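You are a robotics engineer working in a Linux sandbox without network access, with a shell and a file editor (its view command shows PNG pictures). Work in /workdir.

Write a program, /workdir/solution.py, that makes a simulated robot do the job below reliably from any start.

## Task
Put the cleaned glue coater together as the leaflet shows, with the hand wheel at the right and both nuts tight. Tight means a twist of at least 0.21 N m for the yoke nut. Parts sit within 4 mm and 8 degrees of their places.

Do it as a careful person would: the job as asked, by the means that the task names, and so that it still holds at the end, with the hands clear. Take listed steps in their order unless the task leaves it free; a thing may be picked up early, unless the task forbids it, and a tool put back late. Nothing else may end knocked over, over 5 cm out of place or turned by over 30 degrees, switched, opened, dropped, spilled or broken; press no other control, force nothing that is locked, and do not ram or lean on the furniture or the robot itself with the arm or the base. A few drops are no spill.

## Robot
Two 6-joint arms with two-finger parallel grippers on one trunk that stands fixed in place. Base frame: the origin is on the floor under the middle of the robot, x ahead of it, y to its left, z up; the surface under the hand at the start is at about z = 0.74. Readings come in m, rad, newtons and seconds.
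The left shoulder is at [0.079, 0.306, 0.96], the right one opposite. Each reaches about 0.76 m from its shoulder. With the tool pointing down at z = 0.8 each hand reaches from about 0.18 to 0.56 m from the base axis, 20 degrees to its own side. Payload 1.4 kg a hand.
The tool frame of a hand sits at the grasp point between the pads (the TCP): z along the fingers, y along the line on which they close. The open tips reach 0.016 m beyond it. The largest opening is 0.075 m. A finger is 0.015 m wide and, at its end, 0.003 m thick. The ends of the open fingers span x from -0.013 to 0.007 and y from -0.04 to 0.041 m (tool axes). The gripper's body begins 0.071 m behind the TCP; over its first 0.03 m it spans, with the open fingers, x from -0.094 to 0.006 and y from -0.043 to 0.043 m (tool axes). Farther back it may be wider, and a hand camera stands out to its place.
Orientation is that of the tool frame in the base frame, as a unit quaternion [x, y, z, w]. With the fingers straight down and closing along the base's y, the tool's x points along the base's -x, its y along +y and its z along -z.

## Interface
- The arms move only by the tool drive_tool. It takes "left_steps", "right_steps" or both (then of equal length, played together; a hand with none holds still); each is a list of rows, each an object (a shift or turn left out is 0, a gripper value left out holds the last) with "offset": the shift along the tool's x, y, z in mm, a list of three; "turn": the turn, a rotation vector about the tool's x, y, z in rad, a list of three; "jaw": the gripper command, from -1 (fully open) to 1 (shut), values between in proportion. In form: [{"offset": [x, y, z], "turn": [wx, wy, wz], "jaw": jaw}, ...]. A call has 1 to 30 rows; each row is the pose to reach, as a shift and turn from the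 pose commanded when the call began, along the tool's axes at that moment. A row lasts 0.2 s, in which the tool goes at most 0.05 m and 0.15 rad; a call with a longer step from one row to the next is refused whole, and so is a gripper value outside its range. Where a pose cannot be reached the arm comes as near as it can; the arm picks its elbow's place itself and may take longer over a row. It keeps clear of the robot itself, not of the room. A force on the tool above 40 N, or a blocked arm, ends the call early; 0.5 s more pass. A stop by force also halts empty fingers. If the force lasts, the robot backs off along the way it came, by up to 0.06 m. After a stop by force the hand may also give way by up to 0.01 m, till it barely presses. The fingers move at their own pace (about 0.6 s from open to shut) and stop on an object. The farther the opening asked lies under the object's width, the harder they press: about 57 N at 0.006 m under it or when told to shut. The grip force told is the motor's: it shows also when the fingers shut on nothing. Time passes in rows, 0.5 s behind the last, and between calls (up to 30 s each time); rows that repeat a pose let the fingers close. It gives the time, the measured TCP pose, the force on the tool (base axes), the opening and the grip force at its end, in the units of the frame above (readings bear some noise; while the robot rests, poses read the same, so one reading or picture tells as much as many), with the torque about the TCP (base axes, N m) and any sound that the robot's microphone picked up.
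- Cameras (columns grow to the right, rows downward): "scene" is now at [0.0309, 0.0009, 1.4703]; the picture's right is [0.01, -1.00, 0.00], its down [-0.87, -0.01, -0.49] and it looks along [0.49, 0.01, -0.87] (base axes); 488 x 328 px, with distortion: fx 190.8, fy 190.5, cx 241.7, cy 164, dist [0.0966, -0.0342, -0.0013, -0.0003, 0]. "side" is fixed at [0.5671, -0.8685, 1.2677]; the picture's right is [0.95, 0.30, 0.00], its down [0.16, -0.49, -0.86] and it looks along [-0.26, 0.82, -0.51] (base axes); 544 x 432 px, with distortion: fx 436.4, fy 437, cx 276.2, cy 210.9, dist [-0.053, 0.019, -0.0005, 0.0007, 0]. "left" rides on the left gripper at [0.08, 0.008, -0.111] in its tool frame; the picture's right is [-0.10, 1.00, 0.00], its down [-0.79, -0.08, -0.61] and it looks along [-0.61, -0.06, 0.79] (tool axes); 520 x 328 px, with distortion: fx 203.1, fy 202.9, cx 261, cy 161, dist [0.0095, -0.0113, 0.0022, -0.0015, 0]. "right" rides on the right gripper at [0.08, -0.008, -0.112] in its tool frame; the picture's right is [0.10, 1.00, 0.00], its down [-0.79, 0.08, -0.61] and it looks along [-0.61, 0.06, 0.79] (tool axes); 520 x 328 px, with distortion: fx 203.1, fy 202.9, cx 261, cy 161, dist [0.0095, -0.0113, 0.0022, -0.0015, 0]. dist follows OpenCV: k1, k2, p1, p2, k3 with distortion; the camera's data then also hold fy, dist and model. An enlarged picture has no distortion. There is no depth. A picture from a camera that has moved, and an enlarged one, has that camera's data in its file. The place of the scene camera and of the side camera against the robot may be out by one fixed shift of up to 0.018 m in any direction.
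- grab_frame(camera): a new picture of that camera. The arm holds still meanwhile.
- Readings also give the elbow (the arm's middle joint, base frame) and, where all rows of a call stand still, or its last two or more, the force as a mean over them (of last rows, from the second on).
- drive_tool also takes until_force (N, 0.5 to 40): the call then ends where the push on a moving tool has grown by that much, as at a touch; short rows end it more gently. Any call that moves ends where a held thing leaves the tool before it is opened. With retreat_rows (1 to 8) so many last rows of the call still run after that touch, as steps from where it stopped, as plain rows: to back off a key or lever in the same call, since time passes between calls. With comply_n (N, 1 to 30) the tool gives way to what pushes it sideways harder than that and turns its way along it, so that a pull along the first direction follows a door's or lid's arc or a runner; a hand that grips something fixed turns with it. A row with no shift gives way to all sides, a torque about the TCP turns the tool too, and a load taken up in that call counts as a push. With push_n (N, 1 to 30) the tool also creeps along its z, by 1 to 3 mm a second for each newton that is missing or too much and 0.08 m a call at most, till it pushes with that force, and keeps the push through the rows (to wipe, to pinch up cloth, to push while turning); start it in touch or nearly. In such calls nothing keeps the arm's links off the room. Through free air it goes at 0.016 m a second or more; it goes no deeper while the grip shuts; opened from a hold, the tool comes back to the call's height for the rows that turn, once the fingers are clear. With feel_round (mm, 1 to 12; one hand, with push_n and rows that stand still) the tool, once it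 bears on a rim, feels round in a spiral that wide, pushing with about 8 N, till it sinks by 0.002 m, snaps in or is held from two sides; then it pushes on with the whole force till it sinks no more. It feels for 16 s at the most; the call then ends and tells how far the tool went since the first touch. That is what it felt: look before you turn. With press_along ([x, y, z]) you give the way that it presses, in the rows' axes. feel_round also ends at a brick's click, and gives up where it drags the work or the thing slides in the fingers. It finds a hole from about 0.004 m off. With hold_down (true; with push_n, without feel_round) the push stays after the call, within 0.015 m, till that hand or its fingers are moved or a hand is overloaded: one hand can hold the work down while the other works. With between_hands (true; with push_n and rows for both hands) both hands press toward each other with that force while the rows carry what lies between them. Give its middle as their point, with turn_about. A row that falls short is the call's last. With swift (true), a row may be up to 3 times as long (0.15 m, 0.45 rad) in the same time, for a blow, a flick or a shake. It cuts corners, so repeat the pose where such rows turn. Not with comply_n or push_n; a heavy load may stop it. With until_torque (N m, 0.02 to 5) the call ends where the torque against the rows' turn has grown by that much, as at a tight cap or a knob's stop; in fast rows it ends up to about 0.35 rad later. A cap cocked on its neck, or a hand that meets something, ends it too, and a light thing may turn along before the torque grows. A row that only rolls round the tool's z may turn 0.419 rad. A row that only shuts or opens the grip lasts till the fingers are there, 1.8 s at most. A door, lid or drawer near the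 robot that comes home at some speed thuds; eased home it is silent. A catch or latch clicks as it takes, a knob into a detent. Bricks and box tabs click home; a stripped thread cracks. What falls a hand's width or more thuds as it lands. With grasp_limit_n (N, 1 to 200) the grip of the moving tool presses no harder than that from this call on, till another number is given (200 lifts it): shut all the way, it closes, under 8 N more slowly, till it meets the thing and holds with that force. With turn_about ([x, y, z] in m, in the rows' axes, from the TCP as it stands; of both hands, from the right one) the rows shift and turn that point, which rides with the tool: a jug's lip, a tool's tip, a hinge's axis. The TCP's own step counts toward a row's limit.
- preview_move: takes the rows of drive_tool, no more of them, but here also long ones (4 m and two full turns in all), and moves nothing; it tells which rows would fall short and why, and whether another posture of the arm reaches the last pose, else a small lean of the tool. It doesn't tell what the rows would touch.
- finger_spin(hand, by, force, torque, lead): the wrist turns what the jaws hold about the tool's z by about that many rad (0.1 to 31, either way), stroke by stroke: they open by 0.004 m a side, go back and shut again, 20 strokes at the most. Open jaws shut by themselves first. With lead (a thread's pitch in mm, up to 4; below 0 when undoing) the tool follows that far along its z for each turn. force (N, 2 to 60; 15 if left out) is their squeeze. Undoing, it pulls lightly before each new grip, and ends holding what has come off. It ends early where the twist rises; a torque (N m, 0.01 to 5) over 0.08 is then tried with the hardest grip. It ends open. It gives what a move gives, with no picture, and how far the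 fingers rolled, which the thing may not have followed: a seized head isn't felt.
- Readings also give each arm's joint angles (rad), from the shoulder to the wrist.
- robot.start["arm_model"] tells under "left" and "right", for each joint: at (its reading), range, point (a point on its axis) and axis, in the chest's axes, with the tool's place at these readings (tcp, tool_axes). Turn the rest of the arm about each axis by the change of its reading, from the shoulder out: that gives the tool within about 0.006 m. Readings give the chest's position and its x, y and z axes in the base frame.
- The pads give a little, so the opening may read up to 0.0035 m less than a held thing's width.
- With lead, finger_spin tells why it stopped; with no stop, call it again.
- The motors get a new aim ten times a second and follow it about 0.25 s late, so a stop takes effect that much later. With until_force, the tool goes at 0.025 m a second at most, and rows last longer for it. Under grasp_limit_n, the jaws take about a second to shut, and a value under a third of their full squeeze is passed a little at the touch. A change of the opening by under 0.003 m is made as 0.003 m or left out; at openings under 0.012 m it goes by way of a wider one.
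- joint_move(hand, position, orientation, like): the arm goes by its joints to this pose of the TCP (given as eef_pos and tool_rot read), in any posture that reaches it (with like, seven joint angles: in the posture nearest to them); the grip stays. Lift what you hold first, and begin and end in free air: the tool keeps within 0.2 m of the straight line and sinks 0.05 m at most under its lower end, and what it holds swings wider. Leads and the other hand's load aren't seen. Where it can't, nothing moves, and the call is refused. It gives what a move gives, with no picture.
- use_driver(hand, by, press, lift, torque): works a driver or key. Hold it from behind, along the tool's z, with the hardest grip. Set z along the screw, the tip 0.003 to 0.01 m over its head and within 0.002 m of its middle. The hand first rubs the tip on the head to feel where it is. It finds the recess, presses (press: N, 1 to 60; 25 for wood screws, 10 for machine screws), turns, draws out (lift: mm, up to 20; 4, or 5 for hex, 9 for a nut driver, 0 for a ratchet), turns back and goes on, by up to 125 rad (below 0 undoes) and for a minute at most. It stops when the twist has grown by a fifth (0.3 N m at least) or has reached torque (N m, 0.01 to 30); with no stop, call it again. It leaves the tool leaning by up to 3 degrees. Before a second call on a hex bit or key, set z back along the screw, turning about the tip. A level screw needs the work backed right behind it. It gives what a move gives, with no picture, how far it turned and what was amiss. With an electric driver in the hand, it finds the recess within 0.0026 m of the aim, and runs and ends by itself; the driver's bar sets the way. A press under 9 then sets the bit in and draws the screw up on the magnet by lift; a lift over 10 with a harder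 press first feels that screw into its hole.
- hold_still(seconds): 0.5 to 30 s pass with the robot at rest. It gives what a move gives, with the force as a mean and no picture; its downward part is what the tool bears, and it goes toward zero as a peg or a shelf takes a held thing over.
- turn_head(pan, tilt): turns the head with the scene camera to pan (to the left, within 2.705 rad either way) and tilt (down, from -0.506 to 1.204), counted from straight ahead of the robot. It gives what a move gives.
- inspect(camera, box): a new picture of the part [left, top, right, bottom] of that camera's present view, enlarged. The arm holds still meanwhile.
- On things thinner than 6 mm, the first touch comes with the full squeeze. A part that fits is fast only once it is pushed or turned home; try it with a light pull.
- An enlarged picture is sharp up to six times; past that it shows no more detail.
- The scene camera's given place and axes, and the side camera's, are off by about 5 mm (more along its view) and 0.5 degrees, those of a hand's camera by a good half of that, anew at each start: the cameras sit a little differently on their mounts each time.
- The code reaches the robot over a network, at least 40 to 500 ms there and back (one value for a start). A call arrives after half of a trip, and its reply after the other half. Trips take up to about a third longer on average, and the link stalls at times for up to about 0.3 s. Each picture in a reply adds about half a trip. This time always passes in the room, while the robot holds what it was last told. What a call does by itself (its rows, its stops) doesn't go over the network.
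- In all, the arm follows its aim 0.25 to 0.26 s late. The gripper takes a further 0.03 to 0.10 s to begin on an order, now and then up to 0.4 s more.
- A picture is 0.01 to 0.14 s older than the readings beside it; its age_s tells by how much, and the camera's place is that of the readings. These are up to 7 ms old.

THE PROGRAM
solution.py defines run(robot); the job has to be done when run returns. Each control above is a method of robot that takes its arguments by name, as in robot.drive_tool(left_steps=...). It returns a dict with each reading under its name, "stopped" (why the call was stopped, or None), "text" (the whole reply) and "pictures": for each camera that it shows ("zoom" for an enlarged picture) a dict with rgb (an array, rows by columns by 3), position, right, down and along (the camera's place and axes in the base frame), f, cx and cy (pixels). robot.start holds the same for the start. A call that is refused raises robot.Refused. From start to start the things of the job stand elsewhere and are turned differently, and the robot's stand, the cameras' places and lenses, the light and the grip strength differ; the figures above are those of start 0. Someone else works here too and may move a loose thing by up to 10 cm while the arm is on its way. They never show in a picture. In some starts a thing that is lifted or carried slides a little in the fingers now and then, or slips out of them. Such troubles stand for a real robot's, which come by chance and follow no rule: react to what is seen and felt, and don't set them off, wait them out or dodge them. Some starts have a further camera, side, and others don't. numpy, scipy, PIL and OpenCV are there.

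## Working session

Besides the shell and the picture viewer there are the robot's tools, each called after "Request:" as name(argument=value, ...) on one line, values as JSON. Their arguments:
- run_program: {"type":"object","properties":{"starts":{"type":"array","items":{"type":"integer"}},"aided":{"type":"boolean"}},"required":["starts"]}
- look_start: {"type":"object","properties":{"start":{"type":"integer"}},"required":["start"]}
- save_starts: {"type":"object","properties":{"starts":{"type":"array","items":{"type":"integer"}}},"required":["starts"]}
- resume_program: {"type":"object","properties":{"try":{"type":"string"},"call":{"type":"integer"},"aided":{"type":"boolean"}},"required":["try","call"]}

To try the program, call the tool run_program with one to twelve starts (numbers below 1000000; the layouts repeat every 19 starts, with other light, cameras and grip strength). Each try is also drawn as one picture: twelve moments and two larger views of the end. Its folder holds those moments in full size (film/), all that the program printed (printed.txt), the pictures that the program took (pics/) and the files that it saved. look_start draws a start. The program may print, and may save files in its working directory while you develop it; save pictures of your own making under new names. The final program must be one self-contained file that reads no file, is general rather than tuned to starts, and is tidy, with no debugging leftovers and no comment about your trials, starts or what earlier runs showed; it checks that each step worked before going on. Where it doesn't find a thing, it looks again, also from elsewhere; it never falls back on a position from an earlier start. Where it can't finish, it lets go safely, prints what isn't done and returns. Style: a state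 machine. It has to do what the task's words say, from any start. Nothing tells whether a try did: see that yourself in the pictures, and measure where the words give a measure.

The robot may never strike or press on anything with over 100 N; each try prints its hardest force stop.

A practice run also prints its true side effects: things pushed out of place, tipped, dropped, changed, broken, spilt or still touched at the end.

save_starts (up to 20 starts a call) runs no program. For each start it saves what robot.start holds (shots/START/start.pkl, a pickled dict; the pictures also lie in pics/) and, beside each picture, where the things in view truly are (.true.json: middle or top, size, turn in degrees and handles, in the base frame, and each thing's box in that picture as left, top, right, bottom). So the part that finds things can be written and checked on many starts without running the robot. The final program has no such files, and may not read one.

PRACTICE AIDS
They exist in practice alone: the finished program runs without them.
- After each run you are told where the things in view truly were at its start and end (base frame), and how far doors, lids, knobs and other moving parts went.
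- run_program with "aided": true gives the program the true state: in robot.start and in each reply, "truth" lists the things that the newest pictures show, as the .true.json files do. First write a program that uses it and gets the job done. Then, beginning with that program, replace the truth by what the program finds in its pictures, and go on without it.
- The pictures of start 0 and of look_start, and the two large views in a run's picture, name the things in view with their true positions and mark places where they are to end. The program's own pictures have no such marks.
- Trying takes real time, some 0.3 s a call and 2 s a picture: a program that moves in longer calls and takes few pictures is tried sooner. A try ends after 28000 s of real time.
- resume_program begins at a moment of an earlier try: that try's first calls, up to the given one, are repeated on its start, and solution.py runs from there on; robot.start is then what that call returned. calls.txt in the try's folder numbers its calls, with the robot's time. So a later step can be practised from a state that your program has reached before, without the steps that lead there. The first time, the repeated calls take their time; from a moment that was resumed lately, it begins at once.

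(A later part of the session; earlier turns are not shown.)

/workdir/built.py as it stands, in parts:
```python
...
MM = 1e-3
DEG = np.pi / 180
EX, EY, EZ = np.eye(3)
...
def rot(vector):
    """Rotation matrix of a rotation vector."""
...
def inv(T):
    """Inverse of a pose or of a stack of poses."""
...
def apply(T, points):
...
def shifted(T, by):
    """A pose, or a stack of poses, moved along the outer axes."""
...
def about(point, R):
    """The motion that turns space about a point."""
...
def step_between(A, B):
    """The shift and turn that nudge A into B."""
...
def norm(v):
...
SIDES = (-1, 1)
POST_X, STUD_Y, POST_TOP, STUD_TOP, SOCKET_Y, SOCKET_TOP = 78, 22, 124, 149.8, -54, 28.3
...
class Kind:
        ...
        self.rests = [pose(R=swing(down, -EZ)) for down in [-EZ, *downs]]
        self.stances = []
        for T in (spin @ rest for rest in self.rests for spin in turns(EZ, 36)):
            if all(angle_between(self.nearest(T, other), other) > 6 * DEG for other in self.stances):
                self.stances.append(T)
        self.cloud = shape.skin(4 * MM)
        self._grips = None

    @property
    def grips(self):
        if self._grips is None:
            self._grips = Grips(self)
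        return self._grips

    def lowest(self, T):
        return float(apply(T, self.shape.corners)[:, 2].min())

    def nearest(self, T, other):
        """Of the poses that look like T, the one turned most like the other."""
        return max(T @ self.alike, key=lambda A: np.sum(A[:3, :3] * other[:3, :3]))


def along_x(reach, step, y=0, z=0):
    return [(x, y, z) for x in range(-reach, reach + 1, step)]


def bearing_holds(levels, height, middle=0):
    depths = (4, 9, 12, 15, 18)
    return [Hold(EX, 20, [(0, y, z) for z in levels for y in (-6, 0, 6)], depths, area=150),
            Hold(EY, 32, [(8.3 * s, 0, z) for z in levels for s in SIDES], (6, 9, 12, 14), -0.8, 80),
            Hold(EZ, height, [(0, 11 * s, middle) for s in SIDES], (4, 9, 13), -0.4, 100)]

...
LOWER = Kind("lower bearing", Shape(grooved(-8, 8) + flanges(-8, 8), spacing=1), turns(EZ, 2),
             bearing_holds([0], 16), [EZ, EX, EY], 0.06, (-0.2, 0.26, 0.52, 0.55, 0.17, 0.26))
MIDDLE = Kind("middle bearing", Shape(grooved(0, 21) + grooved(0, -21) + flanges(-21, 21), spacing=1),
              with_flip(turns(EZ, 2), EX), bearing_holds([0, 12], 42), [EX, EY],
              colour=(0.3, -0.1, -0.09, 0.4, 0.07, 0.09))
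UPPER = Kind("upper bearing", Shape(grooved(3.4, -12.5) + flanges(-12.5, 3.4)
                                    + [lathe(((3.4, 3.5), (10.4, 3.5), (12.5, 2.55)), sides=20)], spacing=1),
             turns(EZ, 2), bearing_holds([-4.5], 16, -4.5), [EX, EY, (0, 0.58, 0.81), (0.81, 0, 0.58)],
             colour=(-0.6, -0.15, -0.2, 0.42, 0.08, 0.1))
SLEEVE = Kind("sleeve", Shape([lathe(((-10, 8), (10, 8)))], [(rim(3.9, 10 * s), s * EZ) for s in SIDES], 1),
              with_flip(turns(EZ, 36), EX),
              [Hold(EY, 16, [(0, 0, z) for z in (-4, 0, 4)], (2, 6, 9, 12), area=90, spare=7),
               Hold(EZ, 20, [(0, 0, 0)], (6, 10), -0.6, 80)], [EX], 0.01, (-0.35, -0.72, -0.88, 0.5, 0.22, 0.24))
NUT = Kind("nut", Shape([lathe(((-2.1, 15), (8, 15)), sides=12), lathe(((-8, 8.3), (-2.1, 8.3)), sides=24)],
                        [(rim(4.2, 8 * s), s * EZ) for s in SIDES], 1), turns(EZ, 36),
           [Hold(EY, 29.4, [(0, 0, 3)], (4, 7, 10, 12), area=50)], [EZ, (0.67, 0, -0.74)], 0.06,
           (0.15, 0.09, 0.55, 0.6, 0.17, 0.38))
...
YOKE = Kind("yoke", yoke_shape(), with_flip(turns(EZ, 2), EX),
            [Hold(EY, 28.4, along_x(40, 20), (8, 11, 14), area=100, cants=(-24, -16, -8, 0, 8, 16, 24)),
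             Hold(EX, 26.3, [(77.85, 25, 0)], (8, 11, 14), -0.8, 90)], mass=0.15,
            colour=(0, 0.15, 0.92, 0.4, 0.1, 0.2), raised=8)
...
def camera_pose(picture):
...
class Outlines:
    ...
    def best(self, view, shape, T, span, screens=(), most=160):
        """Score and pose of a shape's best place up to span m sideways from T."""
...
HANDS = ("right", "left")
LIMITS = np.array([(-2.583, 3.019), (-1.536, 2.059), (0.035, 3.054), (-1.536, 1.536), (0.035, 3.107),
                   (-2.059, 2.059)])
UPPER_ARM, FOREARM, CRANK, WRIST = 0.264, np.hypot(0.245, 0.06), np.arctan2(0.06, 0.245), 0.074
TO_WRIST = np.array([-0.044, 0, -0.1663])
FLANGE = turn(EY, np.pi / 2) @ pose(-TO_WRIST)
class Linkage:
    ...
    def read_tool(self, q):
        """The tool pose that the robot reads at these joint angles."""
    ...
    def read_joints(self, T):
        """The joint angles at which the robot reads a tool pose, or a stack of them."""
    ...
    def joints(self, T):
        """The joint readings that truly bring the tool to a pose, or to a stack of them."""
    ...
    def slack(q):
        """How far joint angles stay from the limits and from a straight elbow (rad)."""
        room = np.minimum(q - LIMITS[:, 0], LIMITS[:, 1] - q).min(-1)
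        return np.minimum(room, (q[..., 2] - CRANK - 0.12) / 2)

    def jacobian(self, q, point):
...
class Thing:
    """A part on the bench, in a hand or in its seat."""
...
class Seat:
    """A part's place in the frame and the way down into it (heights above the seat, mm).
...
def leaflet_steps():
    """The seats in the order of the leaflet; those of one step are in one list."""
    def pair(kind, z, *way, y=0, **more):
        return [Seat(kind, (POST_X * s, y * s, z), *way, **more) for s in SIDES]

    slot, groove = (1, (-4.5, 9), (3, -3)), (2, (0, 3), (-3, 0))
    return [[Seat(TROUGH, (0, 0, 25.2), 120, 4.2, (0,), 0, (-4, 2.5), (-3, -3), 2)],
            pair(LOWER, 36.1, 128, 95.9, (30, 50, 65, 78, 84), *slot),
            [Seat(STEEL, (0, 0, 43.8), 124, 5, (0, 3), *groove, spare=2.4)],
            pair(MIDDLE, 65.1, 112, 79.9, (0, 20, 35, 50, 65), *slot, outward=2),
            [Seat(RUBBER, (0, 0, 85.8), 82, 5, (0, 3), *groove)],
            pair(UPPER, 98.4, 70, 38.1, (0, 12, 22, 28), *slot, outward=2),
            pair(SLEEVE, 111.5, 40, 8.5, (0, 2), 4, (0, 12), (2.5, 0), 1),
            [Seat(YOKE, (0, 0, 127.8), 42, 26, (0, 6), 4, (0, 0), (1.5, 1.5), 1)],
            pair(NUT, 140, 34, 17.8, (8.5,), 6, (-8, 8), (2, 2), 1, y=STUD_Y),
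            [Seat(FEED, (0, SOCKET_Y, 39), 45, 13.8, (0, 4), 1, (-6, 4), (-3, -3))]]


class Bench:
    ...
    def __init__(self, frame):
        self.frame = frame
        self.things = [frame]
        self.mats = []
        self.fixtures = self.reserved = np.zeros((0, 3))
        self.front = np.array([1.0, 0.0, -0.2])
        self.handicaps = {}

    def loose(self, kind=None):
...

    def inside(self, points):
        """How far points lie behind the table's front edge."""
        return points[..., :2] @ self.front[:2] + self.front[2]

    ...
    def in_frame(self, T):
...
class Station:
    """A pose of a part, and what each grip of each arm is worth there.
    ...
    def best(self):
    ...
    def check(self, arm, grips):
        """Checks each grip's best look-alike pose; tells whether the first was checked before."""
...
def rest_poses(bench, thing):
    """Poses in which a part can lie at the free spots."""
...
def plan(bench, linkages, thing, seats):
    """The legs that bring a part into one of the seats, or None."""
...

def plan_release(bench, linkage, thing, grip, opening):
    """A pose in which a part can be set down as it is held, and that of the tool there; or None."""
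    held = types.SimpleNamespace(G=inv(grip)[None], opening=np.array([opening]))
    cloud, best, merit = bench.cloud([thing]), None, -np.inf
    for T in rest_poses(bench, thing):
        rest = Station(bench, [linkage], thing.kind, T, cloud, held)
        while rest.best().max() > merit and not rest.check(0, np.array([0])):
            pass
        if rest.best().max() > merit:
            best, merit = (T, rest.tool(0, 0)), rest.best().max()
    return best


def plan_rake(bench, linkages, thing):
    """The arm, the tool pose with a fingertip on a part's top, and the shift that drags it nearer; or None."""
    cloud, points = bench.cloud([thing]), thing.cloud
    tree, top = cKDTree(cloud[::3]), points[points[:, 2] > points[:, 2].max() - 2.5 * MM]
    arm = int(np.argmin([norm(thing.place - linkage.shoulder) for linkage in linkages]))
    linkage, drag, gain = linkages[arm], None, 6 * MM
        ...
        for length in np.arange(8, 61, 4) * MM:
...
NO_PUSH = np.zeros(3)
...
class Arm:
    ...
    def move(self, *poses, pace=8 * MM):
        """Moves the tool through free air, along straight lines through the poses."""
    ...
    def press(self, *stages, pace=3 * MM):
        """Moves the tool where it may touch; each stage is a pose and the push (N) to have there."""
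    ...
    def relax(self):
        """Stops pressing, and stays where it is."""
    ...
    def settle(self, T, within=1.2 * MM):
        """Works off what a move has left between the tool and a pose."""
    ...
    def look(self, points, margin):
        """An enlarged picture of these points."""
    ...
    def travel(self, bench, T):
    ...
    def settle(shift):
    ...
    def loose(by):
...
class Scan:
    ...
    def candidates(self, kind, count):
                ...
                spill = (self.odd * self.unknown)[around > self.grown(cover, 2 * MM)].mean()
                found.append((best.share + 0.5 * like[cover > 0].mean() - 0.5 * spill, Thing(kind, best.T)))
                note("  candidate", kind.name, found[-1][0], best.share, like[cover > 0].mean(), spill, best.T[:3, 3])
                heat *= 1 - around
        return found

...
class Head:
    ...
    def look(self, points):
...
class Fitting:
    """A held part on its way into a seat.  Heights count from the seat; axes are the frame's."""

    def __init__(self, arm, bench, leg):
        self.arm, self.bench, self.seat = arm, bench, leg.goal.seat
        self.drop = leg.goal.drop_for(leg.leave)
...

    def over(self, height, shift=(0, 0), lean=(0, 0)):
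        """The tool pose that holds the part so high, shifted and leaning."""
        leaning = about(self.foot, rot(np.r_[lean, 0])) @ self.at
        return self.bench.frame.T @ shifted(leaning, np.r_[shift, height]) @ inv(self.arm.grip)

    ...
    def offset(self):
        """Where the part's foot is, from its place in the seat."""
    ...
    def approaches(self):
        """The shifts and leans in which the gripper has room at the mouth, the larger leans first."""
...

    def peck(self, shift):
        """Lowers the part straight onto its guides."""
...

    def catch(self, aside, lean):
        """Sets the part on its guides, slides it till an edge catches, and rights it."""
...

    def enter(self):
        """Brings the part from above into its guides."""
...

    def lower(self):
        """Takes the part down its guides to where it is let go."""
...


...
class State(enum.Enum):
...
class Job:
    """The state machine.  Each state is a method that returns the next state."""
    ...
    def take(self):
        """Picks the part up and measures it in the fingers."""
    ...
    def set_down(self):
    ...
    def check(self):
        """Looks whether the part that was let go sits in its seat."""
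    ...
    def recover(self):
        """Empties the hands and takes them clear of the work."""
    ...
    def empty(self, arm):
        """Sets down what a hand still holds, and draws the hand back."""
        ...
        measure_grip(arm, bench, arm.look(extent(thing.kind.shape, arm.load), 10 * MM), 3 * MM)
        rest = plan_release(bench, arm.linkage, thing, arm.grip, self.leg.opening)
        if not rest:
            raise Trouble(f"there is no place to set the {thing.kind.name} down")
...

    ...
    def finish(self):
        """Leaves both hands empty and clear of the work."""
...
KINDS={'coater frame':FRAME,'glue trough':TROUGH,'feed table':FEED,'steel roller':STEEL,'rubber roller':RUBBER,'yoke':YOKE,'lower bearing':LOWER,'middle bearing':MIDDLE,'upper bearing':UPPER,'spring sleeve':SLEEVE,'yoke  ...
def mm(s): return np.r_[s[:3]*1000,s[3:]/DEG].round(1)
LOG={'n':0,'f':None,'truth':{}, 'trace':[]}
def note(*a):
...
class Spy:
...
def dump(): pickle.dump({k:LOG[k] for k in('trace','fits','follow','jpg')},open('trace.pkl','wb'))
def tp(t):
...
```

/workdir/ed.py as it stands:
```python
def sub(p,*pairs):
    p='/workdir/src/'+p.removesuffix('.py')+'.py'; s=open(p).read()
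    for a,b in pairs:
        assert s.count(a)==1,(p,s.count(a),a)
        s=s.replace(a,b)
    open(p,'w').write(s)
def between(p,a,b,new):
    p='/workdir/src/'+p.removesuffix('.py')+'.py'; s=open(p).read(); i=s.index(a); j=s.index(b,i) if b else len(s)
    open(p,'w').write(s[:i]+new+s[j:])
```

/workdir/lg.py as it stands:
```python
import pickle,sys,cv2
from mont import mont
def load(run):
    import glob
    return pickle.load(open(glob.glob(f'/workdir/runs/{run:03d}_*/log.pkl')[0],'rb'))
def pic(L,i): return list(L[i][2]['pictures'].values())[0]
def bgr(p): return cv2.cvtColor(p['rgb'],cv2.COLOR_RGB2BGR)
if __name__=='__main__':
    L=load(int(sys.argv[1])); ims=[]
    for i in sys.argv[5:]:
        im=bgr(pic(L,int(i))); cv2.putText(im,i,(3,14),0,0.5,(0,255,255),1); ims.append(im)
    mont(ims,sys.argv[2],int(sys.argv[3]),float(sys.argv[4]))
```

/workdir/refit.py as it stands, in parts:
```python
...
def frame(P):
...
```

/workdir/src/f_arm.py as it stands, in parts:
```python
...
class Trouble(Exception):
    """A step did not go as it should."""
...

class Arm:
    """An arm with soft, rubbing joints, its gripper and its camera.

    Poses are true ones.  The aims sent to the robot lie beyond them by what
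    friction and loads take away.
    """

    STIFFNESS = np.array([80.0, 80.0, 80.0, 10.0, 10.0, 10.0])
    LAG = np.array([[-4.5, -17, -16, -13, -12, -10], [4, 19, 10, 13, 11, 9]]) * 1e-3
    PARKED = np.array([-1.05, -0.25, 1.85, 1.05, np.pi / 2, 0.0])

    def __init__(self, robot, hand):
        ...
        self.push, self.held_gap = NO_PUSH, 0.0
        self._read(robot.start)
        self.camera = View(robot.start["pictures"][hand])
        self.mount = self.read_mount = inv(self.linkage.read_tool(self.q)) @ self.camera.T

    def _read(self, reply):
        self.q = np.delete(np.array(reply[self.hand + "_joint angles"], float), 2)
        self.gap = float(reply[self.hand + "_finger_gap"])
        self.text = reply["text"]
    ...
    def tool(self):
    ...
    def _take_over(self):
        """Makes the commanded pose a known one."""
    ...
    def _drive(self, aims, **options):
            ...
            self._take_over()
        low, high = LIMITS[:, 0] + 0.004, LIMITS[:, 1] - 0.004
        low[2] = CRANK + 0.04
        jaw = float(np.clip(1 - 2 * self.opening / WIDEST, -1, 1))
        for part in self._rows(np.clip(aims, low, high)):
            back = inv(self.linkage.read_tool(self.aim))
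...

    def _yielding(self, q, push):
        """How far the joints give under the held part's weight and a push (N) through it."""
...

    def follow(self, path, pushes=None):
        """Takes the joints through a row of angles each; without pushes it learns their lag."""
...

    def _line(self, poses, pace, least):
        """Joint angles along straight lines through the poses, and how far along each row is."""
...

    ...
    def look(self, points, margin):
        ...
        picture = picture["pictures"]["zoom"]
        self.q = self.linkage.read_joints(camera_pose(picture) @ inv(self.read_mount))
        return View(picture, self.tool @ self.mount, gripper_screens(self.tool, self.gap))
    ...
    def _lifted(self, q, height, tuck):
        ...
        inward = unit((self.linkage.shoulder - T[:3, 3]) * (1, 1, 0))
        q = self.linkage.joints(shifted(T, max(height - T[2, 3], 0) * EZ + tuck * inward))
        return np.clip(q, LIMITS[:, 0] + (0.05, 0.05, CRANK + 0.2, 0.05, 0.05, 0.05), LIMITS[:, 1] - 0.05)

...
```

View /workdir/v/a.png

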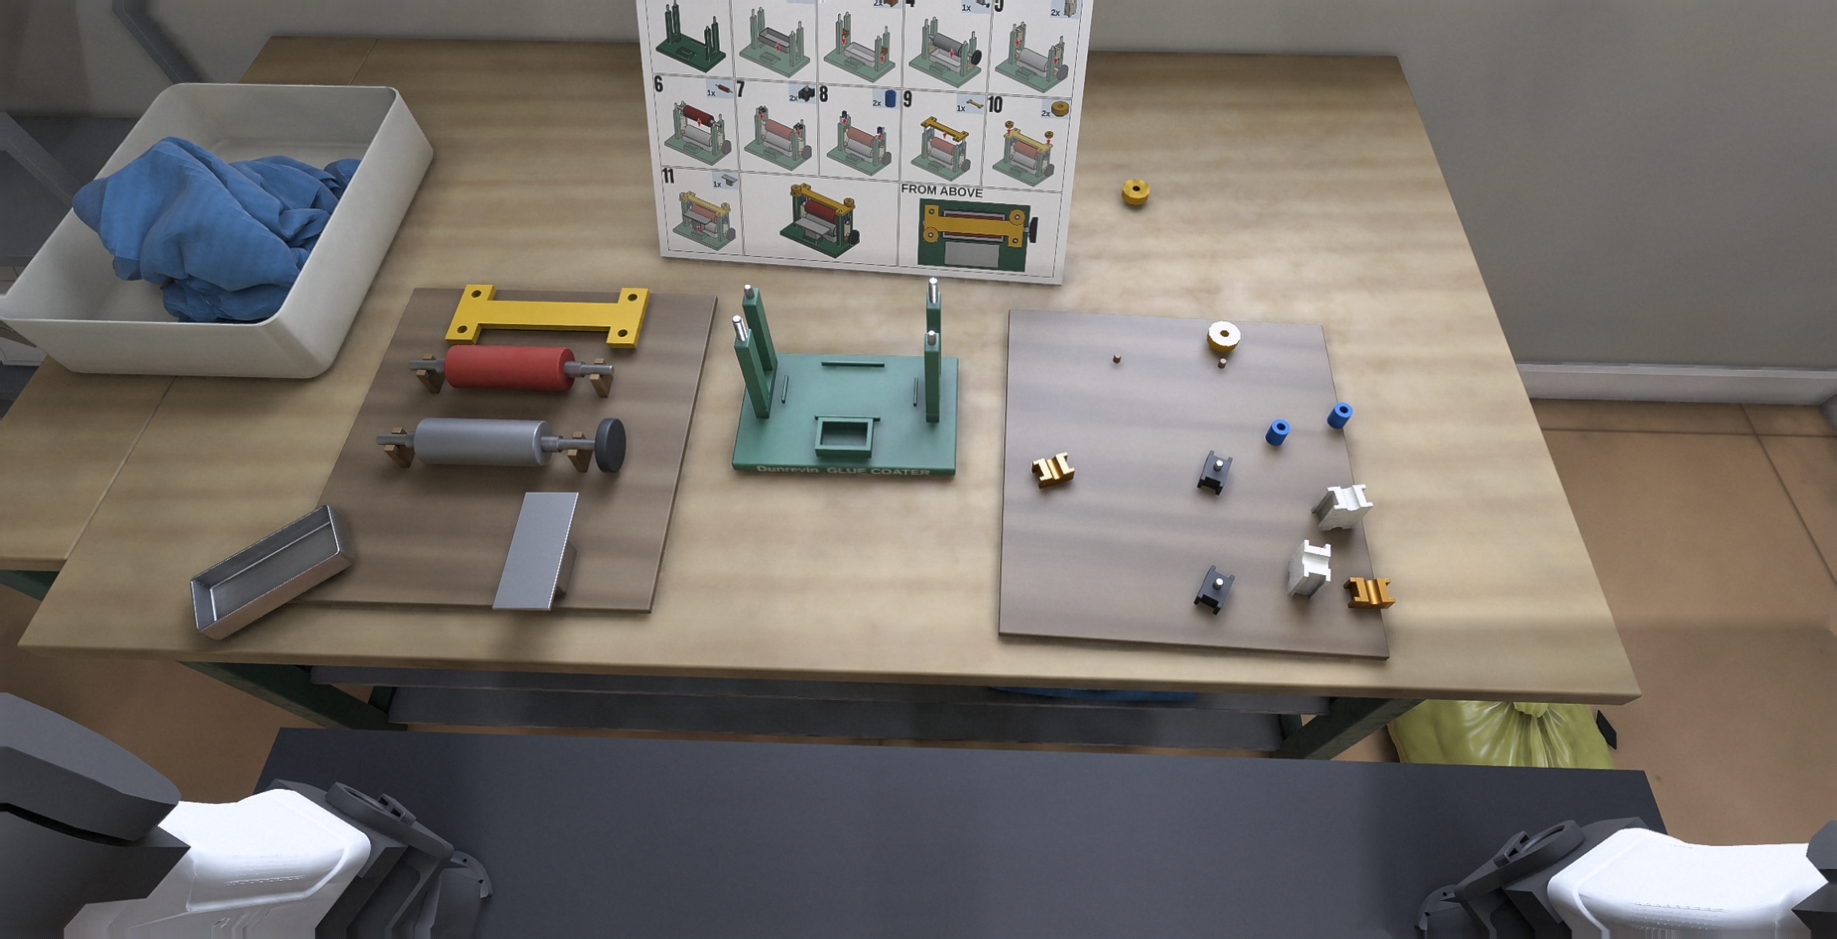

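```bash
cd /workdir; cp -r src src_025; cat > /tmp/e1.py <<'E'
import sys; sys.path.insert(0,'/workdir')
from ed import *
sub('d_reach',
('''        """How far joint angles stay from the limits and from a straight elbow (rad)."""
        room = np.minimum(q - LIMITS[:, 0], LIMITS[:, 1] - q).min(-1)
        return np.minimum(room, (q[..., 2] - CRANK - 0.12) / 2)
''','''        """How far joint angles stay from the limits and from a stretched elbow (rad)."""
        room = np.minimum(q - LIMITS[:, 0], LIMITS[:, 1] - q).min(-1)
        return np.minimum(room, (q[..., 2] - LEAST_BEND) / 1.6 + 0.03)
'''),
('''TO_WRIST = np''','''LEAST_BEND = 0.6
TO_WRIST = np'''),
('''        self.handicaps = {}
''','''        self.handicaps, self.misses = {}, []
'''),
('''    def inside(self, points):''','''    def give_up(self, thing):
        """Forgets a loose part that a hand's camera did not find, and notes where that was."""
        self.things.remove(thing)
        self.misses.append(thing)

    def inside(self, points):'''))
sub('f_arm',
('''    friction and loads take away.
''','''    friction and loads take away, and the links trail the motors by their play.
'''),
('''    LAG = np.array([[-4.5, -17, -16, -13, -12, -10], [4, 19, 10, 13, 11, 9]]) * 1e-3
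''','''    PLAY = np.array([2.4, 0.8, 0.3, 0.1, 1.3, 0.7]) * 1e-3
    LAG = np.array([[-7, -18, -16, -13, -13, -11], [6.5, 20, 10, 13, 12, 10]]) * 1e-3
'''),
('''        self._read(robot.start)
''','''        self.q = self.motors = np.zeros(6)
        self._read(robot.start)
'''),
('''inv(self.linkage.read_tool(self.q)) @ self.camera.T

    def _read(self, reply):
        self.q = np.delete(np.array(reply[self.hand + "_joint angles"], float), 2)
''','''inv(self.linkage.read_tool(self.motors)) @ self.camera.T

    def _trail(self, motors):
        self.motors, self.q = motors, np.clip(self.q, motors - self.PLAY, motors + self.PLAY)

    def _read(self, reply):
        self._trail(np.delete(np.array(reply[self.hand + "_joint angles"], float), 2))
'''),
('''        low, high = LIMITS[:, 0] + 0.004, LIMITS[:, 1] - 0.004
        low[2] = CRANK + 0.04
''',''),
('np.clip(aims, low, high)','np.clip(aims, LIMITS[:, 0] + 0.004, LIMITS[:, 1] - 0.004)'),
('''self.q = self.linkage.read_joints(camera_pose(picture) @ inv(self.read_mount))''','''self._trail(self.linkage.read_joints(camera_pose(picture) @ inv(self.read_mount)))'''),
('''LIMITS[:, 0] + (0.05, 0.05, CRANK + 0.2, 0.05, 0.05, 0.05), LIMITS[:, 1] - 0.05)''','''LIMITS[:, 0] + 0.05, LIMITS[:, 1] - 0.05)'''),
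('''        q = self.linkage.joints(shifted(T, max(height - T[2, 3], 0) * EZ + tuck * inward))
''','''        q = bent(self.linkage.joints(shifted(T, max(height - T[2, 3], 0) * EZ + tuck * inward)))
'''),
('''class Arm:
''','''def bent(q):
    """Joint angles, drawn in where the elbow is too straight for the robot to follow them."""
    return q + np.maximum(LEAST_BEND - q[..., 2:3], 0) * (0, -0.49, 1, -0.51, 0, 0)


class Arm:
'''))
between('f_arm','    def follow(self','    def _line(','''    def _lead(self, path, pushes):
        """Drives along a path; gives the way that each joint went last, and from where."""
        if self.aim is None:
            self._take_over()
        around = np.vstack([self.q, path, path[-1]])
        moving = np.ptp(around, axis=0) > 2e-3
        way, since, aims = np.zeros(6), self.q, []
        for k, (q, push) in enumerate(zip(path, pushes)):
            ahead = around[k + 2] - around[k]
            new = np.where(moving & (np.abs(ahead) > 3e-4), np.sign(ahead), way)
            since, way = np.where(new * way < 0, around[k], since), new
            aims.append(q + self.lag.mean(0) + way * (self.lag[1] - self.lag[0]) / 2 + self._yielding(q, push))
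        self.push = pushes[-1]
        self._drive(aims + aims[-1:])
        self.q = np.clip(since, self.motors - self.PLAY, self.motors + self.PLAY)
        return way, since

    def follow(self, path, pushes=None):
        """Takes the joints through a row of angles each; without pushes it learns their lag."""
        path = bent(np.asarray(path))
        if pushes is not None:
            self._lead(path, pushes)
            return
        for rows in (path, path[-1:]):
            way, since = self._lead(rows, np.zeros((len(rows), 3)))
            if norm(self.linkage.tool(path[-1])[:3, 3] - self.tool[:3, 3]) < 15 * MM:
                short = np.clip(path[-1] - self.q, -0.012, 0.012) * (way * (path[-1] - since) > 3e-3)
                self.lag += short * np.where(np.array([[-1], [1]]) == way, 0.55, 0.2)
                self.lag = np.clip(self.lag, self.LAG - 0.022, self.LAG + 0.022)
                return
        raise Trouble(f"something is in the {self.hand} arm's way")

''')
sub('h_survey',
('''                found.append((best.share + 0.5 * like[cover > 0].mean() - 0.5 * spill, Thing(kind, best.T)))
                note("  candidate", kind.name, found[-1][0], best.share, like[cover > 0].mean(), spill, best.T[:3, 3])
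''','''                likeness = like[cover > 0].mean()
                missed = sum(t.kind is kind and norm(t.place - best.T[:3, 3]) < size for t in bench.misses)
                merit = best.share + min(0.5 * likeness, 1.8 * likeness - 0.26) - 0.5 * spill - 0.15 * missed
                found.append((merit, Thing(kind, best.T)))
                note("  candidate", kind.name, merit, best.share, likeness, spill, best.T[:3, 3])
'''))
E
python3 /tmp/e1.py; grep -n "def call" -A8 src/f_arm.py | head -3; grep -n "\.call(" src/*.py; grep -h "^1[0-9] found\|^2[0-9] found" runs/02[45]_*/notes.txt | awk '{print $(NF-4), $(NF-3)}' | wc -l; python3 - <<'E'
import re,glob
for f in glob.glob('/workdir/runs/02[45]_*/notes.txt'):
    L=open(f).read().split('\n'); c={}
    for l in L:
        m=re.match(r'(\d+) +candidate (\D+) ([-\d.]+) ([-\d.]+) ([-\d.]+) ([-\d.]+) (\[.*)',l)
        if m: c[m[2],m[7]]=m.groups()
        m=re.match(r'(\d+) found (\D+) ([-\d.]+) (\[.*)',l)
        if m and float(c[m[2],m[4]][4])<0.3: print(f[14:26],c[m[2],m[4]])
E
```

```text
77:    def call(self, control, **arguments):
78-        """Calls one of the robot's own routines, which leave the commanded pose unknown."""
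79-        self.aim, self.push = None, NO_PUSH
src/f_arm.py:89:        self.call("joint_move", position=T[:3, 3].tolist(),
90
025_start1/n ('18', 'nut', '0.76', '0.72', '0.29', '0.21', '[ 0.58  -0.254  0.757]')
025_start1/n ('18', 'middle bearing', '0.65', '0.63', '0.06', '0.03', '[0.546 0.199 0.773]')
025_start21/ ('18', 'lower bearing', '0.79', '0.71', '0.28', '0.1', '[ 0.455 -0.109  0.75 ]')
```

```bash
cd /workdir; cat > /tmp/e2.py <<'E'
import sys; sys.path.insert(0,'/workdir')
from ed import *
sub('i_fit',
('''    def over(self, height, shift=(0, 0), lean=(0, 0)):
        """The tool pose that holds the part so high, shifted and leaning."""
        leaning = about(self.foot, rot(np.r_[lean, 0])) @ self.at
''','''    def over(self, height, shift=(0, 0), lean=(0, 0), spin=0):
        """The tool pose that holds the part so high, shifted, leaning and turned."""
        leaning = about(self.foot, rot(np.r_[lean, spin])) @ self.at
'''),
('''    """A held part on its way into a seat.  Heights count from the seat; axes are the frame's."""
''','''    """A held part on its way into a seat.  Heights count from the seat; axes are the frame's."""

    BEARING, RUB = 2.0, 0.25
'''))
between('i_fit','    def peck(','    def catch(','''    @property
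    def sunk(self):
        """Whether the part has gone some way into its guides."""
        return self.seat.mouth - self.offset[2] > min(0.55 * self.seat.mouth, 4 * MM)

    def stir(self, shift):
        """Rests the part lightly on its guides and slides it round in a widening spiral till it sinks."""
        arm, low = self.arm, self.seat.mouth - 1 * MM
        hover = self.over(low + 4.5 * MM, shift)
        arm.move(hover, pace=2 * MM)
        arm.settle(hover, 0.8 * MM)
        a = self.offset
        arm.press((self.over(low, shift), NO_PUSH), (self.over(low, shift), -self.BEARING * EZ), pace=1 * MM)
        note("  stir", np.array(shift) / MM, *[(v - self.seat.mouth * EZ) / MM for v in (a, self.offset)])
        for angles in np.split(6 * np.pi * np.sqrt(np.arange(1, 61) / 60), 5):
            if self.sunk:
                break
            ways = [rot(EZ * angle)[:2, :2] for angle in angles]
            arm.press(*[(self.over(low, shift + way[:, 0] * angle * 0.25 * MM, spin=1.2 * DEG * np.sin(2.4 * angle)),
                         self.BEARING * self.push(*self.RUB * way[:, 1], -1)) for angle, way in zip(angles, ways)])
            note("    at", (shift + ways[-1][:, 0] * angles[-1] * 0.25 * MM) / MM, (self.offset - self.seat.mouth * EZ) / MM)

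''')
between('i_fit','    def enter(','    def lower(','''    def descend(self, shift):
        """Takes the part past the studs to just above its guides; tells whether it got there."""
        arm, seat = self.arm, self.seat
        arm.settle(self.over(seat.clear, shift))
        arm.press((self.over(seat.mouth + 9 * MM, shift), NO_PUSH), pace=4 * MM)
        note("  descend", (self.offset - seat.mouth * EZ) / MM)
        return self.offset[2] < seat.mouth + 15 * MM

    def enter(self):
        """Brings the part from above into its guides."""
        arm, seat = self.arm, self.seat
        arm.travel(self.bench, self.over(seat.clear))
        self.look(2.5 * MM)
        for attempt in range(12):
            shift = 0.8 * MM * np.sqrt(attempt) * rot(2.4 * attempt * EZ)[0, :2]
            if self.offset[2] > seat.mouth + 12 * MM and not self.descend(shift):
                arm.press((self.over(seat.clear, self.offset[:2]), NO_PUSH))
                self.look(1.5 * MM)
                continue
            self.look(1 * MM)
            catches, stirs = divmod(attempt, seat.pecks + 1)
            if stirs < seat.pecks:
                self.stir(shift)
            else:
                ways = self.approaches()
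                self.catch(*ways[(seat.tries + catches) % len(ways)])
            if seat.mouth - self.offset[2] > 1 * MM:
                arm.relax()
                self.look(1.5 * MM)
                note("  depth", (self.offset - seat.mouth * EZ) / MM, mm(step_between(self.bench.frame.T @ self.at, arm.load))[3:])
                if self.sunk and norm(self.offset[:2]) < 4.5 * MM:
                    return
            arm.press((self.over(seat.mouth + 7 * MM, self.offset[:2]), NO_PUSH))
        raise Trouble(f"the {seat.kind.name} does not go in")

''')
sub('d_reach',('pair(LOWER, 36.1, 128,','pair(LOWER, 36.1, 133,'),('pair(MIDDLE, 65.1, 112,','pair(MIDDLE, 65.1, 117,'),('pair(UPPER, 98.4, 70,','pair(UPPER, 98.4, 75,'),
('40, 8.5, (0, 2), 4,','40, 8.5, (0, 2), 2,'),('42, 26, (0, 6), 4,','42, 26, (0, 6), 3,'),('34, 17.8, (8.5,), 6,','34, 17.8, (8.5,), 2,'))
between('e_plan','def plan_release(','def plan_rake(','''def plan_release(bench, linkage, thing, grip, opening, origin):
    """A pose in which a part can be let go as it is held, and that of the tool there; or None.

    That is where it came from or at a free spot, and else a little above them.
    """
    held = types.SimpleNamespace(G=inv(grip)[None], opening=np.array([opening]))
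    cloud, best, merit = bench.cloud([thing]), None, -np.inf
    places = rest_poses(bench, thing) + [origin] * (not bench.in_frame(origin))
    for height in np.array([0, 5, 10, 18]) * MM:
        for T in places:
            rest = Station(bench, [linkage], thing.kind, shifted(T, height * EZ), cloud, held)
            while rest.best().max() > merit and not rest.check(0, np.array([0])):
                pass
            if rest.best().max() > merit:
                best, merit = (rest.T, rest.tool(0, 0)), rest.best().max()
        if best:
            break
    return best


''')
sub('j_job',('arm.grip, self.leg.opening)\n        if not rest','arm.grip, self.leg.opening, self.leg.start.T)\n        if not rest'))
E
python3 /tmp/e2.py
cat > src/y_exp.py <<'E'

def true_offset(job,kind,foot):
    fr=[t for t in LOG['last'] if t['name']=='coater frame']
    if not fr: return None
    F=tp(fr[0])[1]; ps=[apply(inv(F),np.array(t['centre']))-foot for t in LOG['last'] if KINDS.get(t['name']) is kind]
    return min(ps,key=norm)[:2]/MM if ps else None
def run(robot):
    LOG['f']=open('notes.txt','w'); robot=Spy(robot)
    try:
        job=Job(robot); state=State.SURVEY
        while state is not State.CHOOSE or job.berth is not None:
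            note('STATE',state.name); state=getattr(job,state.name.lower())()
        bench=job.bench; rng=np.random.default_rng(1)
        pins=[Seat(SLEEVE,(POST_X*s,-STUD_Y*s,137.5),40,8.5,(0,2),2,(0,12),(2.5,0),1) for s in SIDES]
        for kind,seats in ((SLEEVE,pins),(NUT,job.steps[8]),(YOKE,job.steps[7])):
          try:
            for _ in range(5):
                plans=[(*plan(bench,job.linkages,t,seats),t) for t in bench.loose(kind)]
                legs,worth,job.thing=max(plans,key=lambda p:p[1]); job.leg=legs[0]
                note('PLAN',kind.name,len(legs),HANDS[job.leg.arm],worth,np.degrees(np.arccos(-job.leg.leave[2,2])))
                state=job.take()
                if state is State.SET_DOWN: job.set_down()
                if state is State.FIT: break
            arm=job.arm; seat=job.leg.goal.seat
            if kind is SLEEVE:
                fake=Thing(UPPER,bench.frame.T@seat.at); bench.things.append(fake)
            f=Fitting(arm,bench,job.leg)
            if kind is SLEEVE: bench.things.remove(fake)
            arm.travel(bench,f.over(seat.clear)); f.look(2.5*MM); f.descend(np.zeros(2))
            for k in range(10):
                Fitting.BEARING=(2.0,1.2)[k%2]
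                f.look(1*MM); note('BIAS',kind.name,true_offset(job,kind,f.foot),f.offset/MM)
                size=(0,0,2,2,3,3,3,3,4,4)[k]
                f.stir(size*MM*rot(2.4*(k//2)*EZ)[0,:2])
                note('RESULT',kind.name,size,Fitting.BEARING,f.sunk,(f.offset-seat.mouth*EZ)/MM)
                arm.relax()
                arm.press((f.over(seat.mouth+8*MM,f.offset[:2]),NO_PUSH))
                if f.offset[2]<seat.mouth+3*MM: arm.press((f.over(seat.mouth+10*MM,f.offset[:2]),2*EZ))
            job.empty(arm)
          except Trouble as e:
            note('TROUBLE',e)
            try: job.recover()
            except Trouble as e: note('TROUBLE',e); job.finish()
        job.finish()
    except Exception: note(traceback.format_exc()); print('crash')
    dump()
E
python3 dev.py
```

```text
(no output)
```

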